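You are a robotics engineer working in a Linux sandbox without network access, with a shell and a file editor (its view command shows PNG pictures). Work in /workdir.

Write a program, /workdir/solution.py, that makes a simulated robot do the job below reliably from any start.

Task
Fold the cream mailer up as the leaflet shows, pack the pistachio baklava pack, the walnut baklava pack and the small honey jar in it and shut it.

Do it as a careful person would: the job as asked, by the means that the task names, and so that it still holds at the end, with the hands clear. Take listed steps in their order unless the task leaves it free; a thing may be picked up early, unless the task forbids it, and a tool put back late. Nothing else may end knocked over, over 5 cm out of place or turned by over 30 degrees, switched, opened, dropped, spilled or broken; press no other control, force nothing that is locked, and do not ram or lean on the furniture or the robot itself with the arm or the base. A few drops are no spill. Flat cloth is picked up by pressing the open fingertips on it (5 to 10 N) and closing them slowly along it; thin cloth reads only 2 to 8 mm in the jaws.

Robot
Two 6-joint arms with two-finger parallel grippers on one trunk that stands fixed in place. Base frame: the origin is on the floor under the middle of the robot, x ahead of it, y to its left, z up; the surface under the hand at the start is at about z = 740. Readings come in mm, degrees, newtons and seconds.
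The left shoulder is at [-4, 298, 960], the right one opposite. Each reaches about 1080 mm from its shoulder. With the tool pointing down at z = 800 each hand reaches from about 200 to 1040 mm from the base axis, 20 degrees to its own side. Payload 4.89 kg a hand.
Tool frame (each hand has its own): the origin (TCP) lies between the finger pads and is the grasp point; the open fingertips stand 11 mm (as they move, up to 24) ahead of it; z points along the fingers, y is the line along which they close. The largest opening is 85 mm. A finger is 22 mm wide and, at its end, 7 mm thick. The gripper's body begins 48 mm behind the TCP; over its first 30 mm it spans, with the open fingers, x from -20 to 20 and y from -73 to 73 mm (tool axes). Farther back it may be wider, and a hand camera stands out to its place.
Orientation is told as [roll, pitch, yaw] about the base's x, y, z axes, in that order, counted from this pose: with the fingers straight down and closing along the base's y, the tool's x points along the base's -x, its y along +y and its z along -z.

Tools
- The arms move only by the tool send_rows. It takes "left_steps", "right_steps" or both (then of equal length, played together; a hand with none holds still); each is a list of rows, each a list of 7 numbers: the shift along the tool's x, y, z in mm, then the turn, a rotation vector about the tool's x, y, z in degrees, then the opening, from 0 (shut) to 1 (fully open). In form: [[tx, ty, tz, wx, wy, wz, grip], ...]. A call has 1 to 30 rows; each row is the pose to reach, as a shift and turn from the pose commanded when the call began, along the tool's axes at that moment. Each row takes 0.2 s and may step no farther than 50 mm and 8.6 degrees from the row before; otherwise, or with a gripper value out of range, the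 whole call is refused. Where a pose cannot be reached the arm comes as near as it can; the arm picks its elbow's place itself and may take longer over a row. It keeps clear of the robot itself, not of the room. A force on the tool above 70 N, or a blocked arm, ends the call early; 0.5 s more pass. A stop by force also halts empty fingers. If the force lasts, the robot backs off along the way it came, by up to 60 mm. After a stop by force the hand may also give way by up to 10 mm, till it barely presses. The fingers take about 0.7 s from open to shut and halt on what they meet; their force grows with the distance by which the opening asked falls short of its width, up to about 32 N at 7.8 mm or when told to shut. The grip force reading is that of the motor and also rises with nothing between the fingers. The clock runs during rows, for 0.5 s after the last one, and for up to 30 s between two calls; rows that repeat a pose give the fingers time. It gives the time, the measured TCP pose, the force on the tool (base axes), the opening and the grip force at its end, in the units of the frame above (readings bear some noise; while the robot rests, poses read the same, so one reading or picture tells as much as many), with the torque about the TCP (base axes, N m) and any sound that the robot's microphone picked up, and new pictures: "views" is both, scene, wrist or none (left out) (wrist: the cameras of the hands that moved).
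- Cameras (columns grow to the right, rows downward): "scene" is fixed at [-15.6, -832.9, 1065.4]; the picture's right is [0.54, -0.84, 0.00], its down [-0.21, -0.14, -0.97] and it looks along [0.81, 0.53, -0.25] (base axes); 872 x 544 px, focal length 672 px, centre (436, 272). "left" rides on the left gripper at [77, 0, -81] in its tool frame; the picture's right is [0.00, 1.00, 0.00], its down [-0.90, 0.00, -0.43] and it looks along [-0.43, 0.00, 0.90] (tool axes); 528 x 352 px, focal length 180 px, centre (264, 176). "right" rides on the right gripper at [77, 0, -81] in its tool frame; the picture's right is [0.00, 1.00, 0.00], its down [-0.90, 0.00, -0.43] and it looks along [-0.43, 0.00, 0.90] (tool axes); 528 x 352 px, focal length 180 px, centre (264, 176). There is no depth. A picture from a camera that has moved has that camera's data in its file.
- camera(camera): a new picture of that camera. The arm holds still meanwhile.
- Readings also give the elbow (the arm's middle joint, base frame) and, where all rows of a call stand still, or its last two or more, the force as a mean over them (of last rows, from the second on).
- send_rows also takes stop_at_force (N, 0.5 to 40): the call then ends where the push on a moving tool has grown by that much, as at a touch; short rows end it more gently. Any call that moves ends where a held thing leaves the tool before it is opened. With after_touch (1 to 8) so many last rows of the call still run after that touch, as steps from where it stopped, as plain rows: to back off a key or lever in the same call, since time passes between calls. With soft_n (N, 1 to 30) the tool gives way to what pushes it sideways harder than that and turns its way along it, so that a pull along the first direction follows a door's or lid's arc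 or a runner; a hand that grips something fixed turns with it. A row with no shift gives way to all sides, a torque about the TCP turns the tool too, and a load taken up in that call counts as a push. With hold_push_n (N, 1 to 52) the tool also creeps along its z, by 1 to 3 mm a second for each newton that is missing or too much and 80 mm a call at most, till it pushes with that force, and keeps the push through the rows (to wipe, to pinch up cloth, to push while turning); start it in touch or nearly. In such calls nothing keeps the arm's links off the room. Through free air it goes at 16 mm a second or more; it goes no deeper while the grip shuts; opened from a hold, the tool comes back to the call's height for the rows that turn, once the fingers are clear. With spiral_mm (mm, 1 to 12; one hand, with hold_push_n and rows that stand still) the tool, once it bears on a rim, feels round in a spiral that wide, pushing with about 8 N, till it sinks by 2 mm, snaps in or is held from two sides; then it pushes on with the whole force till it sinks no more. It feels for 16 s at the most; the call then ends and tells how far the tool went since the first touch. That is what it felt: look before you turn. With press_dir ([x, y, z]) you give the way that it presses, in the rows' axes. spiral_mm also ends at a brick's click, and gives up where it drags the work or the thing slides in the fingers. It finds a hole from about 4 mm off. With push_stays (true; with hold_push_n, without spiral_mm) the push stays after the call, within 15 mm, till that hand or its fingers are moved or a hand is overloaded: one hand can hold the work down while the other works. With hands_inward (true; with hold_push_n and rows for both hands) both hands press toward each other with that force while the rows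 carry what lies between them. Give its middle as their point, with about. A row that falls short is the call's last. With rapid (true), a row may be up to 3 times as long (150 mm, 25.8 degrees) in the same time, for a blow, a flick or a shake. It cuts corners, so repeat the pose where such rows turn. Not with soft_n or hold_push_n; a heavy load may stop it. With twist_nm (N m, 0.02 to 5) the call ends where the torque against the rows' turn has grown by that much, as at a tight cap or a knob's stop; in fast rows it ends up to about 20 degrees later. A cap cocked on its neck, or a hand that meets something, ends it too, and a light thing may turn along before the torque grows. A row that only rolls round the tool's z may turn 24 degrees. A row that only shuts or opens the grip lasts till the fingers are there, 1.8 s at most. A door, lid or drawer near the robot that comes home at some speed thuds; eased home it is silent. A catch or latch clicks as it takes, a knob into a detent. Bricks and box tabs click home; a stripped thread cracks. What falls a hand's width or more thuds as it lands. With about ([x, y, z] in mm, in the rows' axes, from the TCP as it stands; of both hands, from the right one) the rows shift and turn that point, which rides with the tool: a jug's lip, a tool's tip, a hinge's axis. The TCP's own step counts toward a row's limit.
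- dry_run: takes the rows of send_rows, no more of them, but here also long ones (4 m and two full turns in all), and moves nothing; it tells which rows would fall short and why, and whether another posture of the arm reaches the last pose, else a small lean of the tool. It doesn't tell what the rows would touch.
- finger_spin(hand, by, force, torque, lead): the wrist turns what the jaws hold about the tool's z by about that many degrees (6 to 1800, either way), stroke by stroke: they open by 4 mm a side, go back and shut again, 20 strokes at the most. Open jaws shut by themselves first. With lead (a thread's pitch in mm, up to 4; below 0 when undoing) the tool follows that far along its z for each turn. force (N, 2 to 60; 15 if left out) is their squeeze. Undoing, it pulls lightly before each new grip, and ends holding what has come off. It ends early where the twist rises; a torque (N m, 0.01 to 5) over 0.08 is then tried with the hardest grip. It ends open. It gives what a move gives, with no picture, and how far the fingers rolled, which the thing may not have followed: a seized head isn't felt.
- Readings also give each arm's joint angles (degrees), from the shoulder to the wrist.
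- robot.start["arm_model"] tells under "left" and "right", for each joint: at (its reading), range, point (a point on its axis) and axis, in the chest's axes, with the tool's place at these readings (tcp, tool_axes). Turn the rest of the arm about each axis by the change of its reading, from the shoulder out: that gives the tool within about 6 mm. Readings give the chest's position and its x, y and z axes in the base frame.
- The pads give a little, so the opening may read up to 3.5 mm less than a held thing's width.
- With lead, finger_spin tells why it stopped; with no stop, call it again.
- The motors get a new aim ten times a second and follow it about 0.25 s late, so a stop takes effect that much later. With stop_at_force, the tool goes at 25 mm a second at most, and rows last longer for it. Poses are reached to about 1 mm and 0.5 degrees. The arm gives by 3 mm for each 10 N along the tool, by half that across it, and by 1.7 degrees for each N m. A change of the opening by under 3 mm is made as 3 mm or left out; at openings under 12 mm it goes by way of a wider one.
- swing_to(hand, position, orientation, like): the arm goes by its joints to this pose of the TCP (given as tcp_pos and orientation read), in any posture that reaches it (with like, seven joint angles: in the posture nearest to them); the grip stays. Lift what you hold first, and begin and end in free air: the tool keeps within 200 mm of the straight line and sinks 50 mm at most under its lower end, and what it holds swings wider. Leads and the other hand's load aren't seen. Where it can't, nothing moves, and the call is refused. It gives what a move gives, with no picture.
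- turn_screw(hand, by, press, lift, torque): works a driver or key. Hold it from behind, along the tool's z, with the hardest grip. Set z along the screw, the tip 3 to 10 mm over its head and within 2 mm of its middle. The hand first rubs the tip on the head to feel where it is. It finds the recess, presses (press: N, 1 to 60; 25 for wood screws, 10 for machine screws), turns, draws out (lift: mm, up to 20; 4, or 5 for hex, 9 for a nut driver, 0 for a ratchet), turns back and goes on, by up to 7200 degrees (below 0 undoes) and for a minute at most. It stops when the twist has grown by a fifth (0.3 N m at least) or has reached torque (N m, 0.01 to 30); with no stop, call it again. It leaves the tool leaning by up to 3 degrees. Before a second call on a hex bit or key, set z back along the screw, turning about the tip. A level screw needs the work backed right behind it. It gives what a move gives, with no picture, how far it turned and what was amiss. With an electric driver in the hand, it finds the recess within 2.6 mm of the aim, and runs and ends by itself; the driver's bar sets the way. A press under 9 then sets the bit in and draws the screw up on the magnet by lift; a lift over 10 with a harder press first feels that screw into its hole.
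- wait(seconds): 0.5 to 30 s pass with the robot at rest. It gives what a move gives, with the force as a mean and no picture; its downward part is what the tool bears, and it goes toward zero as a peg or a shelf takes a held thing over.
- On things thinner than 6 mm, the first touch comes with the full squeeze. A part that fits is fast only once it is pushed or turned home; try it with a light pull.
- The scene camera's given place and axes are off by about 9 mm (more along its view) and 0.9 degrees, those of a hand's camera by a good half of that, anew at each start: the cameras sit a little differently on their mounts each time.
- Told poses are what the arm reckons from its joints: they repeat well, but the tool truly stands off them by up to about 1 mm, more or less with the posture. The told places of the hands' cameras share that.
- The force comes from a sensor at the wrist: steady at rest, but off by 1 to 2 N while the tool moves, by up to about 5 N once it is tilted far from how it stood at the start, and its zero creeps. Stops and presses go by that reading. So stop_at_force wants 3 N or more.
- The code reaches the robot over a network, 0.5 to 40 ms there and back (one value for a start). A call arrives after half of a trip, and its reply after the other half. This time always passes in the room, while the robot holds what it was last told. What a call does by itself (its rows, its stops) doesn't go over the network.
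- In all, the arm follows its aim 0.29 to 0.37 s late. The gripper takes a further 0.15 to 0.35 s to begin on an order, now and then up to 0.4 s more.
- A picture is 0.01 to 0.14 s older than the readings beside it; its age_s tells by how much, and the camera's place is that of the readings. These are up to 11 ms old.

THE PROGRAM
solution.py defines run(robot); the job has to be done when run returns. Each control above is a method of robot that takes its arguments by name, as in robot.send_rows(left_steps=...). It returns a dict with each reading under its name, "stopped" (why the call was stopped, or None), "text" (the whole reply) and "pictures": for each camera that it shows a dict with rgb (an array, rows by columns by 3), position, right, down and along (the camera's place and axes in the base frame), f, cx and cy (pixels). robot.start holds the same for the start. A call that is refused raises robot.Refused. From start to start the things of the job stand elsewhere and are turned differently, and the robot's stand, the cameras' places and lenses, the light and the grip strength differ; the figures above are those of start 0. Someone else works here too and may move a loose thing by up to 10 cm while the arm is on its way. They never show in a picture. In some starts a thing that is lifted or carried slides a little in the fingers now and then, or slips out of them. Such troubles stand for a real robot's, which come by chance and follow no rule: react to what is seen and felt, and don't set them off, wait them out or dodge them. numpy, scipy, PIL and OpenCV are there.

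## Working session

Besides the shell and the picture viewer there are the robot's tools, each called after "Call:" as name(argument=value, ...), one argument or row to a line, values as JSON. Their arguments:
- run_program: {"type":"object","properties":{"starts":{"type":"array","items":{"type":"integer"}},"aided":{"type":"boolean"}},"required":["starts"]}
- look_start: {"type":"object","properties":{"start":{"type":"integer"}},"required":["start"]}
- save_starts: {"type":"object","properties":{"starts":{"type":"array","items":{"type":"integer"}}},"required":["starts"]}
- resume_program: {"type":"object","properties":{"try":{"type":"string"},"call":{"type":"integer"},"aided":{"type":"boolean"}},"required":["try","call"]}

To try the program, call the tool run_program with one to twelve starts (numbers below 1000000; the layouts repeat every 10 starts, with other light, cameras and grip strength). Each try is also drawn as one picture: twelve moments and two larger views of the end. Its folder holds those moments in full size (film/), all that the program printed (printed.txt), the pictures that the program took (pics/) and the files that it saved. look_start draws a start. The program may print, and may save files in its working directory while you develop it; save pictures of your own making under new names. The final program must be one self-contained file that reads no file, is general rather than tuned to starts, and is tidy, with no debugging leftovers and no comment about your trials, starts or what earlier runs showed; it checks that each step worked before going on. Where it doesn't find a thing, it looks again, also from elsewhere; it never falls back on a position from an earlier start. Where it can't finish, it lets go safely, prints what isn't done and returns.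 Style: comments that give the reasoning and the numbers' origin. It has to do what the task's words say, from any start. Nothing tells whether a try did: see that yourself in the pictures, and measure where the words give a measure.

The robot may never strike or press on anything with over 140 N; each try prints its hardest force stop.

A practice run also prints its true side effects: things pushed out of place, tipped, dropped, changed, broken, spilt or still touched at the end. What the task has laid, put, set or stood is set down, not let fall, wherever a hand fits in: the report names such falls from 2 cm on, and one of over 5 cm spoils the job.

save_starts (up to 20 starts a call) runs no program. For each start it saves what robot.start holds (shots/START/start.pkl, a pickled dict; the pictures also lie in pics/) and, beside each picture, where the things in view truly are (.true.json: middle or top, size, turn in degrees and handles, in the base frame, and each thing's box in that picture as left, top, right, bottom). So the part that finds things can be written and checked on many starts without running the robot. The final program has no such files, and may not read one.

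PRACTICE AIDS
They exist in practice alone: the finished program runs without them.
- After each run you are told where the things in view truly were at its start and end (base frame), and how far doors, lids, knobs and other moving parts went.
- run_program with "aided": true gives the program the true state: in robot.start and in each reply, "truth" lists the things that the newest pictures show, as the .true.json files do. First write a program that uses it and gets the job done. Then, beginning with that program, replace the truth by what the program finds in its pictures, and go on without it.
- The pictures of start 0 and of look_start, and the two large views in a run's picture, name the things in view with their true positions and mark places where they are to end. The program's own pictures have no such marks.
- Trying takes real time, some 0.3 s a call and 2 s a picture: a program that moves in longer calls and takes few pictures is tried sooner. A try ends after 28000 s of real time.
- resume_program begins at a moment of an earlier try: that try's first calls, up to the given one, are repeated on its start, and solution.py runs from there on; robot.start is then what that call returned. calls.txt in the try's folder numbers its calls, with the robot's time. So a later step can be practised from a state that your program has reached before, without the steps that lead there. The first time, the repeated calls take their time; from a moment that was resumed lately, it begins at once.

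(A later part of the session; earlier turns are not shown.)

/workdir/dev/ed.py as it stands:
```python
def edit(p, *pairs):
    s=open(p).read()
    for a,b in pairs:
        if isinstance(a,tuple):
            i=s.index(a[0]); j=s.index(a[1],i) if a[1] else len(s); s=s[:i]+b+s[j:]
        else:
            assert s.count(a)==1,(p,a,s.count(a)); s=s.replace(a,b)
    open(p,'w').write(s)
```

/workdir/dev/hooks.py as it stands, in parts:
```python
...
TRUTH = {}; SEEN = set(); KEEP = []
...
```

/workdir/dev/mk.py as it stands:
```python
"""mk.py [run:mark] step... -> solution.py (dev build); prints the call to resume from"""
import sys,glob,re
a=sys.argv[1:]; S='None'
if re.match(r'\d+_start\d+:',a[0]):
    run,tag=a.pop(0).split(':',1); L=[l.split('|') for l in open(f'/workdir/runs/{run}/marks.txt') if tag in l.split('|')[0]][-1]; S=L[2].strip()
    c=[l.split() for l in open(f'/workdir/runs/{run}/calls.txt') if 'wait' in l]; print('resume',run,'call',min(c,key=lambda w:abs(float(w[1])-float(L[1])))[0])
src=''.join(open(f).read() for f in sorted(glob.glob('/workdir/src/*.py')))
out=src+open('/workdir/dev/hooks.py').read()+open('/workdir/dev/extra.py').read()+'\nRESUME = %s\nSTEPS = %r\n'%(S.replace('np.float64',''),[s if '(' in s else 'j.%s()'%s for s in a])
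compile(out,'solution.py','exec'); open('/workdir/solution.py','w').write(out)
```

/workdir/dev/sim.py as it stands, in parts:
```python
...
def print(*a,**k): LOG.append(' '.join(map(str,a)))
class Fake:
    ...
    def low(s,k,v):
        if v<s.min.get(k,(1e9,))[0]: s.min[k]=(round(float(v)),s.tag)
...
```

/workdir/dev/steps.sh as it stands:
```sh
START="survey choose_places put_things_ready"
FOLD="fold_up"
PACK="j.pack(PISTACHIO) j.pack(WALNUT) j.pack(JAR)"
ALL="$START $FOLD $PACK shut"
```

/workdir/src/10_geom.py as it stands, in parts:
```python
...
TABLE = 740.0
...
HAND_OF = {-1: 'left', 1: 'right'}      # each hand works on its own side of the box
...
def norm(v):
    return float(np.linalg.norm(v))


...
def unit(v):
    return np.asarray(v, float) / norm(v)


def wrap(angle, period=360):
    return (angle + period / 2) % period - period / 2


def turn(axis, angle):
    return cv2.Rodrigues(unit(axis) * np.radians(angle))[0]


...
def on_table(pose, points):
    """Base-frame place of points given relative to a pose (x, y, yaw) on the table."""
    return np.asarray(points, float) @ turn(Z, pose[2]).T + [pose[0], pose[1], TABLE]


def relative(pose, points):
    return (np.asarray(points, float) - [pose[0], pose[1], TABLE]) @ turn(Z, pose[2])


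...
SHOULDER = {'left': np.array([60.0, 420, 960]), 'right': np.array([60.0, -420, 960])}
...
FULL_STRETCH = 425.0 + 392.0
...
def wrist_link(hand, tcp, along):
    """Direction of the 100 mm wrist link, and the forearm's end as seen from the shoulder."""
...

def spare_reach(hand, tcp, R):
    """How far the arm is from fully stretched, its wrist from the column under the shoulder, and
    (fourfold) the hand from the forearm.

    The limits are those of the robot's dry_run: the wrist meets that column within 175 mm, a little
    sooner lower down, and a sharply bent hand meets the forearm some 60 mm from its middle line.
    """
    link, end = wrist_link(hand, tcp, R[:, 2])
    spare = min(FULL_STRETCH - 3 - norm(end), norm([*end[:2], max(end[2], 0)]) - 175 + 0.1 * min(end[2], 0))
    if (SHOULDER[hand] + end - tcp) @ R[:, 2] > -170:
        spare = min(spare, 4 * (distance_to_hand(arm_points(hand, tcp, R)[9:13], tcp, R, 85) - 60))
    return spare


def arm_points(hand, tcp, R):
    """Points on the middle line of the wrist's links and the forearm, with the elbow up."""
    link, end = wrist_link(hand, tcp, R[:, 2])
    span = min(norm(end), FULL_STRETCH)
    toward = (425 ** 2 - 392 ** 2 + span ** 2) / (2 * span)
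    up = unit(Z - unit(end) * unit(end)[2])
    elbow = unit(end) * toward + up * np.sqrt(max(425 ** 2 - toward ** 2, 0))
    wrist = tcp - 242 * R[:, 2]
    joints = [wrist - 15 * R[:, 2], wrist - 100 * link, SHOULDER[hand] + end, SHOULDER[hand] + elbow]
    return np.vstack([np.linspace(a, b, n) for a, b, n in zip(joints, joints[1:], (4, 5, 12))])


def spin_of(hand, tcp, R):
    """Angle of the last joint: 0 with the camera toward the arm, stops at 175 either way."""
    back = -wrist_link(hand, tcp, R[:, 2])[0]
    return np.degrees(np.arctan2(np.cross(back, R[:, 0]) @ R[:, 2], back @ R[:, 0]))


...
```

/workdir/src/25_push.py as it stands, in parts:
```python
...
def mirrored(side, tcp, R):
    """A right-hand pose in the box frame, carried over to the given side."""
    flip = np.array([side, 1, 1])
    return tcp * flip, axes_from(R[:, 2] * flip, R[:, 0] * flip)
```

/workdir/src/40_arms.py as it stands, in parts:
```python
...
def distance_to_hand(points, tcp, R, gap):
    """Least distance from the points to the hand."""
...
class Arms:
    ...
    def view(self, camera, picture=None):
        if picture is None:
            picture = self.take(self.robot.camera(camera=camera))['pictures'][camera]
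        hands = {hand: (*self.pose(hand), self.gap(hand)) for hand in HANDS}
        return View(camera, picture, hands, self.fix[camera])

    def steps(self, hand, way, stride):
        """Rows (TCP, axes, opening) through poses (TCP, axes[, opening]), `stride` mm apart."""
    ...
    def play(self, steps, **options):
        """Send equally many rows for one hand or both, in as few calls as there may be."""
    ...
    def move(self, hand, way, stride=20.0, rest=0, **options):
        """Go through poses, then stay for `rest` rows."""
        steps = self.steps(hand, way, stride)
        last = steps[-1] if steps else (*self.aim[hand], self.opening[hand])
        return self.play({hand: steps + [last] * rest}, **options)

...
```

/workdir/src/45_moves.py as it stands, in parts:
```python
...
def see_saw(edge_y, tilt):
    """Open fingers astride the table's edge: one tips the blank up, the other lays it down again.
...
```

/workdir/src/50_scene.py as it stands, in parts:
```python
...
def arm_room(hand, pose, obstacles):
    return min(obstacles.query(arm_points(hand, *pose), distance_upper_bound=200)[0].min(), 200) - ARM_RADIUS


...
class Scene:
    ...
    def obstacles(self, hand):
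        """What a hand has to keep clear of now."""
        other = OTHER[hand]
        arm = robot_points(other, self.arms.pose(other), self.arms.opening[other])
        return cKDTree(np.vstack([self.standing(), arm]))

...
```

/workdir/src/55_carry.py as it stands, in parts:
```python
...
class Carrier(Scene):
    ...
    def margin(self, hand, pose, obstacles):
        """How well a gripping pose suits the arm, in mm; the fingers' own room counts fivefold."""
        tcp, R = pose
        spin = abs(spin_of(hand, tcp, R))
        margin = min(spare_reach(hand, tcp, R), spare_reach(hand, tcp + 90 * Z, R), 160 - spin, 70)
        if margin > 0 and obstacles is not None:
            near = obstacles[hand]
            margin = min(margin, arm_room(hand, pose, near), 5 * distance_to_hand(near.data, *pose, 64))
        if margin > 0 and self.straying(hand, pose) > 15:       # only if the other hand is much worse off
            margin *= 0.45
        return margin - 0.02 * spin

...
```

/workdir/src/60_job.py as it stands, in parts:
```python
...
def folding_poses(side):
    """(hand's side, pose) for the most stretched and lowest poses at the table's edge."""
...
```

View /workdir/runs/085_start59/pics/071_right.png

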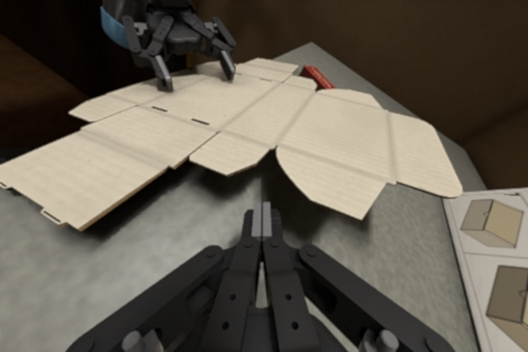

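Call:
resume_program(
  try="084_start59",
  call=37,
  aided=true,
)

```text
start 59: the program ran to its end; ended at 92 s after 27 calls; force stops 0; side effects: gift box is still touched; gift box right back ear is still touched; gift box right dust is still touched; picture: runs/086_start59/film.png
truly, at the start (base frame, mm): cream mailer middle [746.0, 281.0, 741.0], turned -82.0 degrees; pistachio baklava pack middle [931.0, 489.0, 754.0], turned 4.0 degrees; cream mailer inside top [750.0, 281.0, 743.0], turned -82.0 degrees; walnut baklava pack middle [735.0, 563.0, 754.0], turned 151.0 degrees; small honey jar middle [735.0, 10.0, 756.0], turned -177.0 degrees; cream mailer right front ear middle [677.0, 155.0, 741.0], turned to -0.0 degrees (shut 90.0, open 0.0); cream mailer right inner wall middle [772.0, 92.0, 741.0], turned to 0.0 degrees (shut 90.0, open 0.0); cream mailer right wall top middle [767.0, 125.0, 741.0], turned to 0.0 degrees (shut 90.0, open 0.0); cream mailer right outer wall middle [763.0, 158.0, 741.0], turned to -0.0 degrees (shut 90.0, open 0.0); cream mailer front wall middle [660.0, 269.0, 741.0], turned to 0.0 degrees (shut 90.0, open 0.0); cream mailer left front ear middle [645.0, 383.0, 741.0], turned to -0.0 degrees (shut 90.0, open 0.0); cream mailer left inner wall middle [719.0, 470.0, 741.0], turned to 0.0 degrees (shut 90.0, open 0.0); cream mailer left wall top middle [724.0, 437.0, 741.0], turned to 0.0 degrees (shut 90.0, open 0.0); cream mailer right back ear middle [846.0, 179.0, 741.0], turned to 0.0 degrees (shut 90.0, open 0.0); cream mailer left outer wall middle [728.0, 404.0, 741.0], turned to -0.0 degrees (shut 90.0, open 0.0); cream mailer back wall middle [832.0, 293.0, 741.0], turned to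 -0.0 degrees (shut 90.0, open 0.0)
truly, at the end (base frame, mm): cream mailer middle [638.0, 318.0, 749.0], turned -83.0 degrees; pistachio baklava pack middle [931.0, 489.0, 754.0], turned 4.0 degrees; cream mailer inside top [641.0, 319.0, 752.0], turned -83.0 degrees; walnut baklava pack middle [735.0, 563.0, 754.0], turned 151.0 degrees; small honey jar middle [735.0, 10.0, 756.0], turned -177.0 degrees; cream mailer right back ear middle [732.0, 216.0, 782.0], turned to 4.0 degrees (shut 90.0, open 0.0); cream mailer right lid wing middle [810.0, 237.0, 818.0], turned to 5.6 degrees (shut 90.0, open 0.0); cream mailer front wall middle [555.0, 307.0, 727.0], turned to 0.2 degrees (shut 90.0, open 0.0); cream mailer back wall middle [720.0, 330.0, 777.0], turned to 9.4 degrees (shut 90.0, open 0.0); cream mailer right outer wall middle [654.0, 195.0, 753.0], turned to 0.0 degrees (shut 90.0, open 0.0); cream mailer left outer wall middle [622.0, 441.0, 745.0], turned to 0.1 degrees (shut 90.0, open 0.0); cream mailer lid middle [797.0, 341.0, 812.0], turned to -0.2 degrees (shut 90.0, open 0.0); cream mailer right wall top middle [658.0, 162.0, 755.0], turned to 0.0 degrees (shut 90.0, open 0.0); cream mailer right front ear middle [571.0, 193.0, 731.0], turned to 0.0 degrees (shut 90.0, open 0.0); cream mailer left front ear middle [541.0, 421.0, 723.0], turned to 0.0 degrees (shut 90.0, open 0.0); cream mailer right inner wall middle [662.0, 129.0, 756.0], turned to 0.0 degrees (shut 90.0, open 0.0)
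truly, parts that move: cream mailer right front ear turns from 90 (shut) to 0 (open) degrees: -0 at the start, -0 to -0 on the way, 0 at the end; cream mailer right inner wall turns from 90 (shut) to 0 (open) degrees: 0 at the start, 0 to 0 on the way, 0 at the end; cream mailer right wall top turns from 90 (shut) to 0 (open) degrees: 0 at the start, 0 to 0 on the way, 0 at the end; cream mailer right outer wall turns from 90 (shut) to 0 (open) degrees: -0 at the start, -0 to -0 on the way, 0 at the end; cream mailer front wall turns from 90 (shut) to 0 (open) degrees: 0 at the start, 0 to 0.2 on the way, 0.2 at the end; cream mailer left front ear turns from 90 (shut) to 0 (open) degrees: -0 at the start, -0 to 0.1 on the way, 0 at the end; cream mailer left inner wall turns from 90 (shut) to 0 (open) degrees: 0 at the start, 0 to 0 on the way, 0 at the end; cream mailer left wall top turns from 90 (shut) to 0 (open) degrees: 0 at the start, 0 to 0 on the way, 0 at the end
```

```bash
cd /workdir && cat runs/086_start59/log.txt | cut -c1-260; python3 - <<'EOF'
import pickle
s=pickle.load(open('shots/0/start.pkl','rb'))
for j in s['arm_model']['left']['joints'] if isinstance(s['arm_model']['left'],dict) and 'joints' in s['arm_model']['left'] else [s['arm_model']['left']]: print(j)
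EOF
```

```text
box [643.7 310.6 -89.4] true [645. 311. -89.] edge [np.float64(0.31365073674395916), np.float64(-4.290929811085974)]
appr R L -0.4 0.3 0.1 R 1.8 -0.5 1.4 | [0. 1. 0.]  
appr L L -1.2 2.3 -0.4 R 1.8 0.1 1.1 | [0. 1. 0.]  
tilt 4 L -2.0 1.4 1.2 R 1.8 0.1 1.5 | [0. 1. 0.] 2 
   err [-0.2  0.3  0.1] [0.1 0.3 0.1] [-20.9, 59.2, 0.0, 135.4, 244.6, 48.5, -31.4] spare 74.80972013997413 t 76.9
tilt 12 L -0.8 1.1 1.1 R 1.8 -0.3 1.6 | [0. 0. 0.] 10 back=-1
   err [-0.2  0.4  0.4] [0.2 0.4 0.2] [-21.9, 66.1, 0.0, 133.0, 258.0, 46.2, -29.1] spare 65.88154938512376 t 78.3
tilt 20 L -1.5 1.5 1.4 R 1.8 -0.2 1.4 | [ 0. -2.  0.] 18 
   err [-0.2  0.2  0.2] [0.2 0.1 0.3] [-22.8, 72.5, 0.0, 129.0, 270.3, 44.0, -25.8] spare 63.588853725282135 t 79.6
tilt 28 L -1.1 0.4 1.1 R 2.3 -0.1 1.8 | [ 0. -2.  0.] 20 
   err [2.6 0.2 1.5] [ 0.1  6.2 -0.4] [-23.2, 73.7, 0.0, 127.7, 272.5, 42.8, -25.1] spare 68.17892292723315 t 80.8
tilt 36 L -1.0 -0.4 0.7 R 1.9 -0.0 1.3 | [ 0. -2.  0.] 20 
   err [5.  0.5 4. ] [ 0.3 14.  -0.4] [-23.2, 73.6, 0.0, 127.6, 272.4, 42.8, -25.4] spare 79.24785286541118 t 81.7
waited L -1.3 -0.2 1.1 R 2.1 -0.1 1.7 | [ 0. -2.  0.] 20 
near L -1.3 -0.1 1.4 R 1.8 0.1 1.8 | [ 0. -2.  0.] 20 
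half L -1.3 0.4 1.4 R 2.4 0.1 1.4 | [ 0. -2.  0.] 21 
under L -1.5 0.5 0.1 R 3.1 -0.1 1.5 | [-7. -7.  6.] 21 
back L -6.1 4.4 17.4 R 3.5 -0.5 1.6 | [-7. -6.  6.] 15 back=9 beR=4 wR=6
== slow_saw(j) 91.1
{'at': [27.62, 20.82, 0.0, 80.77, 101.54, 89.96, 27.64], 'range': [[-170.0, 170.0], [-95.0, 112.0], [0.0, 0.0], [2.0, 164.0], [-66.0, 273.0], [-170.0, 170.0], [-175.0, 175.0]], 'point': [[60.0, 420.0, 0.0], [-4.0, 297.7, 0.0], [-4.0, 297.7, 0.0], [190.6, 343.8, 397.2], [530.9, 165.7, 318.4], [472.0, 53.2, 318.4], [560.5, 6.8, 218.3]], 'axis': [[0.0, 0.0, -1.0], [0.4636, 0.8861, 0.0], [0.0, 0.0, 0.0], [0.4636, 0.8861, 0.0], [-0.4636, -0.8861, 0.0], [0.8861, -0.4636, -0.0011], [0.0013, 0.0002, 1.0]], 'slides': [False, False, False, False, False, False, False], 'tcp': [560.3, 6.8, 76.3], 'tool_axes': [[-1.0, -0.0003, 0.0013], [-0.0003, 1.0, -0.0002], [-0.0013, -0.0002, -1.0]]}
```

```bash
cd /workdir && python3 - <<'EOF'
exec(open('dev/ed.py').read())
edit('src/10_geom.py',(("def spare_reach(hand, tcp, R):","def arm_points(hand, tcp, R):"),'''def wrist_bend(link, end):
    """Angle of the joint between the forearm and the wrist link; it stops at -66 and 273."""
    span, out = np.clip(norm(end), 100, FULL_STRETCH), norm(end[:2])
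    forearm = np.arctan2(out, end[2]) + np.arccos((392 ** 2 + span ** 2 - 425 ** 2) / (2 * 392 * span))
    return 103.5 + wrap(np.degrees(forearm - np.arctan2(link[:2] @ end[:2], link[2] * out)) - 13.5)


def spare_reach(hand, tcp, R):
    """How far the arm is from fully stretched, its wrist from the column under the shoulder, and
    (fourfold) the wrist joint from its stops and the hand from the forearm.

    The limits are those of the robot's dry_run: the wrist meets that column within 175 mm, a little
    sooner lower down, and a sharply bent hand meets the forearm some 60 mm from its middle line.
    """
    link, end = wrist_link(hand, tcp, R[:, 2])
    spare = min(FULL_STRETCH - 3 - norm(end), norm([*end[:2], max(end[2], 0)]) - 175 + 0.1 * min(end[2], 0),
                4 * (169 - abs(wrist_bend(link, end) - 103.5)))
    if (SHOULDER[hand] + end - tcp) @ R[:, 2] > -170:
        spare = min(spare, 4 * (distance_to_hand(arm_points(hand, tcp, R)[9:13], tcp, R, 85) - 60))
    return spare


'''))
EOF
cat > /tmp/t1.py <<'EOF'
exec(open('/workdir/dev/load.py').read())
box=np.array([643.7,310.6,-89.4])
for t in (4,12,20,28,36):
    tcp,R=mirrored(-1,*see_saw(-34,t)); p=on_table(box,tcp),turn(Z,box[2])@R
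    print(t,wrist_bend(*wrist_link('left',p[0],p[1][:,2])),spare_reach('left',*p))
print(wrist_bend(*wrist_link('left',np.array([560.3,7.1,1036.3]),-Z)),wrist_bend(*wrist_link('right',np.array([417,-505.4,1033.3]),-Z)))
for name,box,side in (('9 old',[642.8,251.6,-90],-1),('2',[692,138,-90],1),('2',[692,138,-90],-1),('7',[643,199,-90],-1),('0',[627,-283,-135],1),('6',[693,158,-90],-1)):
    box=np.array(box,float); out=[]
    for s,pose in folding_poses(side):
        tcp,R=mirrored(s,*pose[:2]); p=on_table(box,tcp),turn(Z,box[2])@R
        out.append(round(wrist_bend(*wrist_link(HAND_OF[s],p[0],p[1][:,2]))))
    print(name,side,out)
EOF
python3 /tmp/t1.py; cat dev/sim.py
```

```text
4 245.05765061103352 74.81758735814269
12 258.5105455590739 55.9578177637045
20 270.5186314685043 7.925474125982873
28 281.1392447620053 -34.556979048021276
36 -69.47712634765946 -15.908505390637856
101.63649389211841 102.62929409360694
9 old -1 [70, 67, 63, 66, 203, 238, 148, 176, 187, 165, 156, 248, 178, 149]
2 1 [101, 96, 92, 96, 232, 275, 150, 194, 187, 164, 155, 231, 183, 157]
2 -1 [74, 70, 66, 68, 212, 248, 150, 194, 187, 164, 155, 231, 183, 157]
7 -1 [75, 71, 68, 70, 209, 245, 152, 185, 190, 167, 158, 245, 183, 154]
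0 1 [139, 131, 124, 133, 196, 241, 182, 197, 229, 186, 119, 201, 135, 124]
6 -1 [72, 68, 64, 67, 210, 246, 149, 191, 186, 164, 155, 233, 182, 155]
"""offline check of the planning with a perfect robot: sim.py start... (rN = random layout)"""
exec(open('/workdir/dev/load.py').read())
import traceback,io
_print=print; LOG=[]
def print(*a,**k): LOG.append(' '.join(map(str,a)))
class Fake:
    Refused=ValueError
    def __init__(s,st):
        s.start={k:v for k,v in st.items()}; s.aim={h:p[:2] for h,p in hands_of(st).items()}; s.g={h:85. for h in HANDS}; s.min={}; s.tag=''; s.t=0
    def low(s,k,v):
        if v<s.min.get(k,(1e9,))[0]: s.min[k]=(round(float(v)),s.tag)
    def reply(s,**k):
        r={'stopped':None,'text':'','t':s.t,**k}
        for h in HANDS:
            p,R=s.aim[h]; r[h+'_tcp_pos']=p; r[h+'_orientation']=Rotation.from_matrix(R@TOOL_DOWN).as_euler('xyz',degrees=True); r[h+'_ft_force']=[0,0,30]; r[h+'_finger_force']=0
            g=s.g[h]; r[h+'_finger_gap']=g+7 if g in (37,35,4) else max(g,3)
        return r
    def wait(s,seconds): return s.reply()
    def send_rows(s,**o):
        st=[f.name for f in traceback.extract_stack()]; s.tag='/'.join(n for n in st[:-1] if n not in ('<module>','one','insist','<genexpr>','move','play','fly','work','approach'))[-60:]
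        for h in HANDS:
            rows=o.get(h+'_steps')
            if rows is None: continue
            assert 1<=len(rows)<=30
            p0,R0=s.aim[h]; g=OTHER[h]; other=cKDTree(arm_points(g,*s.aim[g])); oh=hand_points(*s.aim[g],s.g[g])
            for r in rows:
                p,R=p0+R0@r[:3],R0@Rotation.from_rotvec(r[3:6],degrees=True).as_matrix()
                assert norm(p-s.aim[h][0])<=50 and norm(turn_vector(s.aim[h][1].T@R))<=8.6,s.tag
                s.aim[h]=p,R; s.g[h]=round(r[6]*85,3); A=arm_points(h,p,R)
                s.low('reach',spare_reach(h,p,R)); s.low('spin',175-abs(spin_of(h,p,R))); s.low('stray',-s.job.straying(h,(p,R)))
                s.low('arm-arm',other.query(A)[0].min()-110); s.low('arm-hand',min(other.query(hand_points(p,R,s.g[h]))[0].min(),cKDTree(oh).query(A)[0].min())-55)
                s.t+=.2
        return s.reply(heard='click, click')
class V: pass
def fit_blank(v,p): return p,1.0
def fit_mailer(v,p,a,*r): return Fit(p,a,1,.6)
def calibrate(v,p): return np.ones(6),p[0],.1
def find_table_edge(*a): return W['edge']
def find_thing(v,n,e,expected=None,level=0): return (W[n].copy(),.9)
Arms.view=lambda s,*a:V()
class Sim(Job):
    def spot_blank(s): return W['box']
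    def note(s,*a): pass
    def seat_tabs(s,*a): s.arms.clicks+=2
    keep=mark=inside=held=note
    def bare(s,P):
        q=relative(s.edge,P); return q[:,1].max()<340 and q[:,1].min()>0 and all(np.linalg.norm(P[:,:2]-W[n][:2],axis=1).min()>50 for n in THINGS)
    def travel(s,hand,tcp,R,gap):
        L=s.arms.load[hand]
        if L is not None:
            t0=time.time(); way=s.free_way(hand,tcp,R,gap); s.slow=max(s.slow,time.time()-t0); P=s.arms.steps(hand,way,10); Q=[p+L@r.T for p,r,_ in P]
            h=np.array([q[:,2].min()-TABLE for q in Q]); d=np.array([relative(s.edge,q.mean(0))[1] for q in Q]); b=relative(s.box,Q[0].mean(0))
            s.carries.append('%s%s%s(%d,%d) h%d d%d n%d%s'%(s.carried[0],hand[0],'>' if s.angles else '~',b[0]*s.side,b[1],h.max(),d.min(),len(s.arms.steps(hand,way,45)),'!'*(len(way[0])==3)))
        return super().travel(hand,tcp,R,gap)
    def set_down(s,hand,name,tcp,R,*more):
        r=super().set_down(hand,name,tcp,R,*more); c=R[:,1]; W[name]=np.r_[(tcp+tip_ahead(44)*R[:,2])[:2],np.degrees(np.arctan2(c[1],c[0]))+90]; return r
    def find(s,name,views=()):
        if name in s.things and s.drawn: W[name]=s.things[name]
        return super().find(name,views)
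    def free_way(s,hand,tcp,R,gap):
        try: return super().free_way(hand,tcp,R,gap)
        except Trouble:
            ob=s.obstacles(hand); start=s.arms.aim[hand]; end=(tcp,R)
            def ea(p,up,back): return p[0]+up*Z+back*unit((SHOULDER[hand]-p[0])*[1,1,0]),p[1]
            _print('  from',start[0],start[1][:,2],'to',tcp,R[:,2],'spins',round(spin_of(hand,*start)),round(spin_of(hand,*end)),'other',s.arms.aim[OTHER[hand]][0],'box',s.box)
            for up,back in ((0,0),(50,0),(110,30),(190,70),(150,200),(280,130)):
                c=[ea(start,up,back),ea(end,up,back),end] if up else [end]; P=[p for a,b in zip([start]+c,c) for p in blend(hand,a,b,18)]
                M=np.array([[arm_room(hand,p,ob),distance_to_hand(ob.data,*p,gap),4*spare_reach(hand,*p),-s.straying(hand,p),s.clearance(hand,p,gap,ob)] for p in P])
                _print('   ',up,back,'arm/hand/reach/stray/all',M.min(0),(M.argmin(0)/len(P)),'ends',M[0,3],M[-1,3])
            raise
    drawn=False; slow=0
    def draw_aside(s,*a): s.drawn=True; super().draw_aside(*a); s.drawn=False
    def nudge(s,name):
        W[name]=np.r_[on_table(s.box,[s.side*PACK_PLACES[name][1],0,0])[:2],s.box[2]+90]; return super().nudge(name)
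def one(a):
    global W
    LOG.clear()
    rnd=a.startswith('r'); n=int(a.lstrip('r')); st,th=shot(n%20 if rnd else n); box=tp(th['cream mailer'])
    edge=np.array([589.5,-274.6,-135.]) if box[1]<0 else np.array([662,329,-90.])
    W={'box':box,'edge':edge,**{k:tp(th[k]) for k in THINGS}}
    if rnd:
        rng=np.random.default_rng(n); U=rng.uniform
        def at(x,y,a): return np.r_[on_table(edge,[x,y,0])[:2],edge[2]+a]
        while True:
            W['box']=at(U(-100,90),U(80,175),U(-30,30)); taken=on_table(W['box'],card_points({}))
            if relative(edge,taken)[:,1].min()>-60: break
        for k in THINGS:
            while True:
                q=at(U(200,440)*(1 if k==JAR else -1),U(60,310),U(-180,180)); P=thing_points(k,q)
                if cKDTree(taken[:,:2]).query(P[:,:2])[0].min()>20 and relative(edge,P)[:,1].min()>15 and min(norm(q[:2]-SHOULDER[h][:2]) for h in HANDS)<1055: break
            W[k]=q; taken=np.vstack([taken,P])
        LOG.append(str({k:relative(edge,on_table(p,0*Z))[:2].round() for k,p in W.items()}))
    f=Fake(st); j=f.job=Sim(f); j.carries=[]; t=time.time(); res='ok'
    try:
        j.survey(); j.choose_places(); j.put_things_ready(); j.fold_up()
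        for k in THINGS: j.pack(k)
        j.shut()
    except Trouble as e: res='TROUBLE %s at %s'%(e,'/'.join(x.name for x in traceback.extract_tb(e.__traceback__))[-80:]); pickle.dump((j.box,j.angles,j.things,j.edge,j.arms.aim,j.arms.load,j.arms.opening,j.home,W),open(f'/tmp/sim{a}.pkl','wb'))
    open(f'/tmp/sim{a}.log','w').write('\n'.join(LOG))
    _print(a,res,'cpu %.0f'%(time.time()-t),'plan %.1f'%j.slow,'side',j.side,'pack',relative(j.edge,on_table(j.packing_place,0*Z))[1].round(),round(wrap(j.packing_place[2]-j.edge[2])),'draws',sum('draw' in l for l in LOG),{k:v if v[0]<{'stray':-400,'reach':5,'spin':8}.get(k,15) else v[0] for k,v in f.min.items()},'\n     ',' | '.join(j.carries),flush=True)
for a in sys.argv[1:]: one(a)
```

```bash
cd /workdir && python3 - <<'EOF'
exec(open('dev/ed.py').read())
edit('src/10_geom.py',('''"""Angle of the joint between the forearm and the wrist link; it stops at -66 and 273."""''','''"""Angle of the joint between the forearm and the wrist link, from -30 up; it stops at 273."""'''),
('''    return 103.5 + wrap(np.degrees(forearm - np.arctan2(link[:2] @ end[:2], link[2] * out)) - 13.5)''','''    return (np.degrees(forearm - np.arctan2(link[:2] @ end[:2], link[2] * out)) + 120) % 360 - 30'''),
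('4 * (169 - abs(wrist_bend(link, end) - 103.5)))','4 * (273 - wrist_bend(link, end)))'),("from its stops and","from its stop and"))
edit('dev/sim.py',("s.low('spin',175-abs(spin_of(h,p,R)));","s.low('spin',175-abs(spin_of(h,p,R))); q5=wrist_bend(*wrist_link(h,p,R[:,2])); s.low('q5',min(273-q5,q5)); s.low('q6',90-abs(np.degrees(np.arcsin(R[:,2]@np.cross(Z,unit(wrist_link(h,p,R[:,2])[1]*[1,1,0]))))));"),
("'side',j.side,","'side',j.side,'fold',j.folding_place.round(),"))
EOF
python3 /tmp/t1.py; for i in 0 1 2 3 4 5 6 7 8 9; do echo $i; done | OMP_NUM_THREADS=1 xargs -P 2 -n 1 python3 dev/sim.py 2>&1 | cut -c1-420
```

```text
4 245.05765061103352 74.81758735814269
12 258.5105455590739 57.9578177637045
20 270.5186314685043 9.925474125982873
28 281.1392447620053 -32.556979048021276
36 290.52287365234054 -70.09149460936214
101.63649389211841 102.62929409360694
9 old -1 [70, 67, 63, 66, 203, 238, 148, 176, 187, 165, 156, 248, 178, 149]
2 1 [101, 96, 92, 96, 232, 275, 150, 194, 187, 164, 155, 231, 183, 157]
2 -1 [74, 70, 66, 68, 212, 248, 150, 194, 187, 164, 155, 231, 183, 157]
7 -1 [75, 71, 68, 70, 209, 245, 152, 185, 190, 167, 158, 245, 183, 154]
0 1 [139, 131, 124, 133, 196, 241, 182, 197, 229, 186, 119, 201, 135, 124]
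6 -1 [72, 68, 64, 67, 210, 246, 149, 191, 186, 164, 155, 233, 182, 155]
1 ok cpu 30 plan 1.6 side 1 fold [ 627. -282. -135.] pack 116.0 30 draws 0 {'reach': 9, 'spin': 38, 'q5': (12, 'shut/lower_lid/leave_wing'), 'q6': 26, 'stray': -131, 'arm-arm': 42, 'arm-hand': 52} 
      pr~(-257,71) h40 d169 n27 | wr~(-172,171) h60 d148 n31 | pr>(362,-76) h83 d84 n17 | wr>(437,-184) h83 d102 n20 | sr>(282,-220) h83 d66 n17
0 ok cpu 30 plan 1.6 side 1 fold [ 626. -283. -135.] pack 116.0 30 draws 1 {'reach': 6, 'spin': 37, 'q5': (12, 'shut/lower_lid/leave_wing'), 'q6': 26, 'stray': -87, 'arm-arm': 42, 'arm-hand': 52} 
      pr~(-311,-62) h40 d76 n28 | wr~(-316,62) h60 d171 n32 | pr>(361,-78) h83 d84 n17 | wr>(437,-184) h83 d102 n20 | sr>(247,-201) h83 d64 n17
2 ok cpu 29 plan 1.4 side -1 fold [694. 137. -90.] pack 101.0 0 draws 0 {'reach': 33, 'spin': 40, 'q5': 25, 'q6': 37, 'stray': -143, 'arm-arm': 42, 'arm-hand': 52} 
      pl~(178,-110) h40 d80 n30 | sl~(-330,272) h40 d72 n29 | pl>(-293,-8) h83 d76 n13 | wl>(452,89) h83 d76 n21 | sl>(432,-25) h83 d66 n17
3 ok cpu 33 plan 1.7 side 1 fold [ 625. -284. -135.] pack 116.0 30 draws 1 {'reach': 16, 'spin': 37, 'q5': (11, 'shut/lower_lid/leave_wing'), 'q6': 26, 'stray': -112, 'arm-arm': 42, 'arm-hand': 52} 
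      pr~(-446,59) h40 d125 n32 | wr~(-316,144) h59 d171 n32 | pr>(362,-74) h83 d84 n17 | wr>(438,-183) h83 d102 n21 | sr>(262,-167) h83 d101 n32
4 ok cpu 33 plan 1.7 side 1 fold [ 625. -285. -135.] pack 116.0 30 draws 0 {'reach': 11, 'spin': 37, 'q5': (11, 'shut/lower_lid/leave_wing'), 'q6': 26, 'stray': -181, 'arm-arm': 42, 'arm-hand': 52} 
      pr~(-240,-87) h60 d106 n31 | wr~(-324,25) h40 d232 n38 | sr~(271,208) h40 d92 n7 | pr>(369,-143) h83 d84 n19 | wr>(502,-153) h83 d102 n22 | sr>(246,-164) h83 d96 n26
5 ok cpu 33 plan 1.7 side 1 fold [ 637. -272. -135.] pack 116.0 30 draws 0 {'reach': 16, 'spin': 37, 'q5': (11, 'shut/lower_lid/leave_wing'), 'q6': 25, 'stray': -143, 'arm-arm': 42, 'arm-hand': 52} 
      pr~(-271,-218) h60 d72 n33 | wr~(-272,-100) h60 d177 n35 | pr>(424,-89) h83 d84 n20 | wr>(499,-198) h83 d102 n22 | sr>(284,-98) h83 d70 n26
6 ok cpu 22 plan 1.8 side -1 fold [694. 158. -90.] pack 101.0 0 draws 0 {'reach': 33, 'spin': 38, 'q5': 27, 'q6': 38, 'stray': -167, 'arm-arm': 42, 'arm-hand': 52} 
      sl~(-351,188) h40 d71 n6 | pl>(519,94) h83 d76 n25 | wl>(413,41) h83 d76 n18 | sl>(-313,-27) h83 d66 n16
7 ok cpu 22 plan 1.5 side -1 fold [694. 209. -90.] pack 101.0 0 draws 0 {'reach': 27, 'spin': 35, 'q5': 24, 'q6': 41, 'stray': -66, 'arm-arm': 42, 'arm-hand': 52} 
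      pl>(364,-28) h83 d73 n17 | wl>(404,132) h83 d76 n20 | sl>(-257,-22) h83 d66 n14
9 ok cpu 24 plan 1.9 side -1 fold [694.  81. -90.] pack 117.0 10 draws 0 {'reach': 33, 'spin': 53, 'q5': 18, 'q6': 34, 'stray': -175, 'arm-arm': 42, 'arm-hand': 52} 
      sl~(-274,-48) h40 d74 n9 | pl>(372,213) h83 d87 n24 | wl>(474,39) h83 d73 n20 | sr>(-249,-48) h83 d74 n14
8 ok cpu 31 plan 1.5 side 1 fold [ 629. -280. -135.] pack 116.0 30 draws 0 {'reach': 9, 'spin': 38, 'q5': (12, 'shut/lower_lid/leave_wing'), 'q6': 26, 'stray': -170, 'arm-arm': 42, 'arm-hand': 52} 
      pr~(-320,51) h40 d111 n29 | wr~(-191,200) h60 d252 n31 | pr>(322,-142) h83 d84 n16 | wr>(459,-108) h83 d102 n20 | sr>(315,-1) h83 d108 n16
```

```bash
cd /workdir && grep -h -o "'edge': \[[^]]*\]" runs/08[24]*/marks.txt runs/063*/marks.txt | sort | uniq -c; python3 - <<'EOF'
exec(open('dev/ed.py').read())
edit('dev/sim.py',("np.array([662,329,-90.])","np.array([611 if n%10 in (7,9) else 662,329,-90.])"))
EOF
for i in 7 9 17 19 12 16; do echo $i; done | OMP_NUM_THREADS=1 xargs -P 2 -n 1 python3 dev/sim.py 2>&1 | cut -c1-420
```

```text
     12 'edge': [574.55, -290.62, -134.81]
      7 'edge': [590.37, -275.47, -135.08]
     12 'edge': [590.42, -275.59, -135.11]
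     12 'edge': [604.97, -259.03, -134.38]
     12 'edge': [607.56, -257.62, -134.82]
      3 'edge': [609.52, 281.29, -90.31]
     12 'edge': [610.59, 244.33, -89.93]
     12 'edge': [611.45, 283.19, -90.13]
     12 'edge': [620.49, -244.03, -134.69]
     12 'edge': [656.17, -208.61, -134.94]
     12 'edge': [658.07, -207.47, -134.73]
     12 'edge': [659.78, 336.62, -89.53]
     12 'edge': [661.05, 337.39, -90.27]
     12 'edge': [661.19, 337.5, -90.45]
     12 'edge': [661.77, 329.01, -90.13]
     12 'edge': [661.88, 328.87, -90.15]
7 ok cpu 29 plan 2.0 side -1 fold [643. 199. -90.] pack 101.0 0 draws 0 {'reach': 18, 'spin': 35, 'q5': 21, 'q6': 41, 'stray': -55, 'arm-arm': 42, 'arm-hand': 52} 
      pl>(375,21) h83 d76 n18 | wl>(413,183) h83 d76 n20 | sl>(-248,26) h83 d66 n14
9 ok cpu 30 plan 2.5 side -1 fold [643. 251. -90.] pack 102.0 0 draws 0 {'reach': 24, 'spin': 31, 'q5': 19, 'q6': 43, 'stray': -14, 'arm-arm': 42, 'arm-hand': 46} 
      sl~(-272,-52) h40 d71 n6 | pl>(239,211) h83 d75 n25 | wl>(303,21) h83 d76 n13 | sl>(-332,-29) h83 d66 n18
19 ok cpu 29 plan 2.4 side -1 fold [643. 251. -90.] pack 102.0 0 draws 0 {'reach': 24, 'spin': 31, 'q5': 19, 'q6': 43, 'stray': -31, 'arm-arm': 42, 'arm-hand': 46} 
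      sl~(-272,-52) h40 d71 n6 | pl>(239,211) h83 d75 n25 | wl>(303,21) h83 d76 n13 | sl>(-332,-29) h83 d66 n18
17 ok cpu 30 plan 1.9 side -1 fold [643. 199. -90.] pack 101.0 0 draws 0 {'reach': 18, 'spin': 35, 'q5': 21, 'q6': 41, 'stray': -100, 'arm-arm': 42, 'arm-hand': 52} 
      pl>(375,21) h83 d76 n18 | wl>(413,183) h83 d76 n20 | sl>(-248,26) h83 d66 n14
16 ok cpu 22 plan 1.7 side -1 fold [694. 158. -90.] pack 101.0 0 draws 0 {'reach': 33, 'spin': 38, 'q5': 27, 'q6': 38, 'stray': -203, 'arm-arm': 42, 'arm-hand': 52} 
      sl~(-351,188) h40 d71 n6 | pl>(519,94) h83 d76 n25 | wl>(413,41) h83 d76 n18 | sl>(-313,-27) h83 d66 n16
12 ok cpu 27 plan 1.3 side -1 fold [694. 137. -90.] pack 101.0 0 draws 0 {'reach': 33, 'spin': 40, 'q5': 25, 'q6': 37, 'stray': -129, 'arm-arm': 42, 'arm-hand': 52} 
      pl~(178,-110) h40 d80 n30 | sl~(-330,272) h40 d72 n28 | pl>(-293,-8) h83 d76 n13 | wl>(452,89) h83 d76 n21 | sl>(435,-26) h83 d66 n18
```

```bash
cd /workdir && python3 - <<'EOF'
exec(open('dev/ed.py').read())
edit('src/55_carry.py',('''            near = obstacles[hand]
            margin = min(margin, arm_room(hand, pose, near), 5 * distance_to_hand(near.data, *pose, 64))
''','''            room = distance_to_hand(obstacles[hand].data, *pose, 64)
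            margin = min(margin, arm_room(hand, pose, obstacles[hand]), 5 * room if room > 1.5 else -10)
'''))
EOF
cat >> dev/extra.py <<'EOF'
def drop(j, **when):
    """open the fingers once, where the load first comes within so many mm of its goal (level distance)"""
    fly = j.arms.fly; a = j.arms
    def dropping(hand, way, stride=45.0, rest=1):
        key = j.carried and j.carried[0]
        if a.load[hand] is None or key not in when: return fly(hand, way, stride, rest)
        far = when.pop(key); steps = a.steps(hand, way, 8); k = next(i for i, s in enumerate(steps) if norm((s[0] - steps[-1][0])[:2]) <= far)
        a.play({hand: steps[2:k + 1:3] + steps[k:k + 1] * 2}); g = a.opening[hand]; p, R = a.aim[hand]
        print('  DROP', j.carried, relative(j.box, p), 'height', (p + a.load[hand] @ R.T)[:, 2].min() - TABLE)
        a.move(hand, [(p, R, 60)], rest=2); r = a.move(hand, [(p, R, g)], rest=3); a.aim[hand] = a.pose(hand)
        a.view(hand); a.view('scene'); t = TRUTH[j.carried]; print('  LIES', relative(j.box, t['centre']), t.get('tilt'), wrap(t['yaw'] - j.box[2]))
        return r
    a.fly = dropping
EOF
. dev/steps.sh; python3 dev/mk.py 084_start54:fold_up 'drop(j,p=200,w=150,s=110)' $PACK 'tell(j)'; cat src/35_items.py
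```

```text
resume 084_start54 call 206


# ---------------------------------------------------------------- the things to pack

def prism(outline, height):
    return np.array([(x, y, z) for x, y in outline for z in (0, height)], float)


# Sizes as measured in pictures from the hand cameras.
CIRCLE = np.array([(np.cos(a), np.sin(a)) for a in np.radians(np.arange(0, 360, 15))])
PACK_SHAPE = prism([(44, 22), (-44, 22), (-44, -22), (44, -22)], 28)
JAR_SHAPE = prism(21 * CIRCLE, 33)
JAR_LABEL, JAR_RIM = (prism(radius * CIRCLE, 33)[1::2] for radius in (18, 20))
PISTACHIO, WALNUT, JAR = 'pistachio baklava pack', 'walnut baklava pack', 'small honey jar'
# name: (shape, hue, hue tolerance, least saturation): green, red and amber
THINGS = {PISTACHIO: (PACK_SHAPE, 110, 40, 0.25), WALNUT: (PACK_SHAPE, 0, 17, 0.38),
          JAR: (JAR_SHAPE, 42, 22, 0.42)}


def colour_mask(view, name):
    """Pixels of a thing's colour, once the grey of the table has taken out the colour cast."""
    rgb = cv2.GaussianBlur(view.rgb, (0, 0), 0.6)
    top = rgb.max(2)
    pale = (rgb.min(2) > 0.72 * top) & (top > 50) & (top < 235)
    if pale.any():
        grey = np.median(rgb[pale], axis=0)
        rgb = rgb * (grey.mean() / grey)
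    hue, saturation, value = cv2.split(cv2.cvtColor(rgb, cv2.COLOR_RGB2HSV))
    _, own_hue, tolerance, least = THINGS[name]
    return (abs(wrap(hue - own_hue)) < tolerance) & (saturation > least) & (saturation * value > 8)


def climb(score, x, strides):
    """Pattern search: the best x near the given one, and its score."""
    best = score(x)
    moves = np.vstack([np.eye(len(x)), -np.eye(len(x))])
    for stride in strides:
        for _ in range(12):
            higher, trial = max(((score(x + stride * m), x + stride * m) for m in moves), key=first)
            if higher <= best:
                break
            best, x = higher, trial
    return x, best


def fit_pack(view, blob, level):
    """Pose at which a pack standing at `level` best covers a blob of its colour, and the overlap."""
    zoom = 4                                # drawn finer than the pixels, for a smooth overlap
    corner = blob.min(0) - 40
    size = (blob.max(0) - corner + 41)[::-1]

    def drawn(pixels):
        fine = np.round((pixels - corner + 0.5) * zoom - 0.5).clip(-9999, 9999).astype(np.int32)
        return cv2.fillConvexPoly(np.zeros(size * zoom, np.uint8), cv2.convexHull(fine), 1)

    def overlap(pose):
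        model = drawn(view.project(on_table(pose, PACK_SHAPE + level * Z)))
        return np.count_nonzero(model & seen) / np.count_nonzero(model | seen)

    seen = drawn(np.vstack([blob + 0.25, blob - 0.25]))     # the hull covers the lettering too
    middle = view.ground(blob.mean(0), level + 15)[:2]
    start = max((np.r_[middle, yaw] for yaw in range(0, 180, 15)), key=overlap)
    return climb(overlap, start, (6, 3, 1.5, 0.7, 0.3))


def fit_jar(view, blob, level):
    """Pose at which the jar's outline and its label's rim best lie on lines near an amber blob.

    Lines serve better than shades, as the white label may be dark in the hand's shadow.
    """
    near_side = view.ground(blob.mean(0), level + 20)        # a slanting view shows no other
    pose = np.r_[(near_side + 15 * unit(near_side - view.eye))[:2], 0]
    for reach, blur in ((24, 1.0), (3, 0.5)):
        rings = [view.project(on_table(pose, shape + level * Z)) for shape in (JAR_SHAPE, JAR_LABEL)]
        lines = [along_outline(convex(ring), 1) for ring in rings]
        pixels, across = (np.vstack(part) for part in zip(*lines))
        shifts = np.array([(x, y, 0) for x, y in product(np.linspace(-reach, reach, 25), repeat=2)])
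        top = on_table(pose, (level + 30) * Z)
        moved = view.project(top + shifts) - view.project(top)
        match = view.response(pixels + moved[:, None], across, blur).mean(1)
        pose = pose + shifts[match.argmax()]
    return pose, match.max()


def find_thing(view, name, edge, expected=None, level=0.0):
    """Best (pose, match) of a thing standing on the table in this view, or None."""
    rows, columns = np.indices(view.light.shape)
    pixels = np.dstack([columns, rows])
    # The floor is brown like the honey, so what lies before the table's edge is left out.
    mask = colour_mask(view, name) & (relative(edge, view.ground(pixels, level))[..., 1] > 3)
    widened = cv2.dilate(mask.astype(np.uint8), np.ones((2, 2), np.uint8))
    count, labels = cv2.connectedComponents(widened)
    # A jar's outline matches by a half or more and clutter by about 0.4; a pack overlaps by about 0.9.
    fit, enough = (fit_jar, 0.47) if name == JAR else (fit_pack, 0.78)
    fits = []
    for label in np.flatnonzero(np.bincount(labels[mask], minlength=count) > 9):
        blob = pixels[mask & (labels == label)]
        spot = view.ground(blob.mean(0), level)
        size = np.ptp(blob, axis=0).max() / np.ptp(view.project(spot + THINGS[name][0]), axis=0).max()
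        if norm(spot - view.eye) < 900 and 0.3 < size < 1.7 and view.shows(blob, 1).all():
            fits.append(fit(view, blob, level))
    if name == JAR and expected is not None:
        # From straight above only its cap's rim is amber: too thin for a blob, but telling.
        pose, match = fit_jar(view, view.project(on_table(expected, [(level + 20) * Z])), level)
        rim = view.project(on_table(pose, JAR_RIM + level * Z))
        fits.append((pose, match + 0.1 * (view.sample(widened, rim[None]).mean() > 0.15)))
    return max((f for f in fits if f[1] > enough), key=last, default=None)


def looks_like_table(view, points, edge):
    """Whether the picture has the table's own tint and about its brightness at all these points."""
    rgb = np.log(cv2.GaussianBlur(view.rgb, (0, 0), 1.2) + 12)
    middle = relative(edge, points.mean(0))[0]
    grid = [(middle + x, y, 0) for x in range(-200, 201, 20) for y in range(20, 300, 20)]
    around = view.project(on_table(edge, grid))
    table = np.median(view.sample(rgb, around[view.shows(around, 1)][None])[0], axis=0)
    change = view.sample(rgb, view.project(points)[None])[0] - table
    # In logarithms, so that a shadow (half the light) changes all three colours alike.
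    return np.ptp(change, axis=1).max() < 0.2 and -0.7 < change.mean(1).min() and change.mean(1).max() < 0.45
```

Call:
resume_program(
  try="084_start54",
  call=206,
  aided=true,
)

```text
start 54: the program ran to its end; ended at 772 s after 143 calls; force stops 0; side effects: none; picture: runs/087_start54/film.png
truly, at the start (base frame, mm): cream mailer middle [747.0, -294.0, 741.0], turned -159.0 degrees; pistachio baklava pack middle [946.0, -121.0, 754.0], turned 64.0 degrees; cream mailer inside top [748.0, -298.0, 743.0], turned -159.0 degrees; walnut baklava pack middle [1064.0, -195.0, 754.0], turned 4.0 degrees; small honey jar middle [574.0, -590.0, 756.0], turned 45.0 degrees; cream mailer front wall middle [716.0, -213.0, 741.0], turned to 0.0 degrees (shut 90.0, open 0.0); cream mailer left front ear middle [823.0, -173.0, 741.0], turned to -0.0 degrees (shut 90.0, open 0.0); cream mailer right front ear middle [609.0, -255.0, 741.0], turned to -0.0 degrees (shut 90.0, open 0.0); cream mailer right lid wing middle [711.0, -493.0, 741.0], turned to 0.0 degrees (shut 90.0, open 0.0); cream mailer right back ear middle [670.0, -415.0, 741.0], turned to 0.0 degrees (shut 90.0, open 0.0); cream mailer right inner wall middle [568.0, -363.0, 741.0], turned to 0.0 degrees (shut 90.0, open 0.0); cream mailer right wall top middle [599.0, -351.0, 741.0], turned to 0.0 degrees (shut 90.0, open 0.0); cream mailer right outer wall middle [631.0, -339.0, 741.0], turned to -0.0 degrees (shut 90.0, open 0.0); cream mailer left outer wall middle [862.0, -250.0, 741.0], turned to -0.0 degrees (shut 90.0, open 0.0); cream mailer left wall top middle [894.0, -238.0, 741.0], turned to 0.0 degrees (shut 90.0, open 0.0); cream mailer lid middle [808.0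, -455.0, 741.0], turned to -0.0 degrees (shut 90.0, open 0.0)
truly, at the end (base frame, mm): cream mailer middle [701.0, -318.0, 741.0], turned -105.0 degrees; pistachio baklava pack middle [711.0, -270.0, 757.0], turned -15.0 degrees; cream mailer inside top [705.0, -319.0, 743.0], turned -105.0 degrees; walnut baklava pack middle [701.0, -313.0, 757.0], turned -15.0 degrees; small honey jar middle [679.0, -360.0, 759.0], turned -144.0 degrees; cream mailer tuck flap middle [779.0, -339.0, 937.0], turned to -0.0 degrees (shut 90.0, open 0.0); cream mailer lid middle [765.0, -335.0, 857.0], turned to -9.7 degrees (shut 90.0, open 0.0); cream mailer right lid wing middle [735.0, -435.0, 858.0], turned to 7.9 degrees (shut 90.0, open 0.0); cream mailer right wall top middle [677.0, -405.0, 802.0], turned to 90.9 degrees (shut 90.0, open 0.0); cream mailer left lid wing middle [793.0, -235.0, 857.0], turned to 0.0 degrees (shut 90.0, open 0.0); cream mailer front wall middle [646.0, -303.0, 772.0], turned to 89.7 degrees (shut 90.0, open 0.0); cream mailer left wall top middle [724.0, -231.0, 802.0], turned to 92.6 degrees (shut 90.0, open 0.0); cream mailer right inner wall middle [678.0, -401.0, 772.0], turned to 88.4 degrees (shut 90.0, open 0.0); cream mailer right front ear middle [647.0, -397.0, 771.0], turned to 89.5 degrees (shut 90.0, open 0.0); cream mailer right outer wall middle [676.0, -408.0, 772.0], turned to 89.5 degrees (shut 90.0, open 0.0); cream mailer back wall middle [756.0, -333.0, 772.0], turned to 89.4 degrees (shut 90.0, open 0.0)
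truly, parts that move: cream mailer front wall turns from 90 (shut) to 0 (open) degrees: 0 at the start, 0 to 149.9 on the way, 89.7 at the end; cream mailer left front ear turns from 90 (shut) to 0 (open) degrees: -0 at the start, -40.4 to 162.2 on the way, 89.5 at the end; cream mailer right front ear turns from 90 (shut) to 0 (open) degrees: -0 at the start, -40.4 to 163.4 on the way, 89.5 at the end; cream mailer right lid wing turns from 90 (shut) to 0 (open) degrees: 0 at the start, 0 to 20 on the way, 7.9 at the end; cream mailer right back ear turns from 90 (shut) to 0 (open) degrees: 0 at the start, -42.7 to 160.8 on the way, 89.5 at the end; cream mailer right inner wall turns from 90 (shut) to 0 (open) degrees: 0 at the start, -0.2 to 109.6 on the way, 88.4 at the end; cream mailer right wall top turns from 90 (shut) to 0 (open) degrees: 0 at the start, 0 to 99.2 on the way, 90.9 at the end; cream mailer right outer wall turns from 90 (shut) to 0 (open) degrees: -0 at the start, -0 to 90.4 on the way, 89.5 at the end
```

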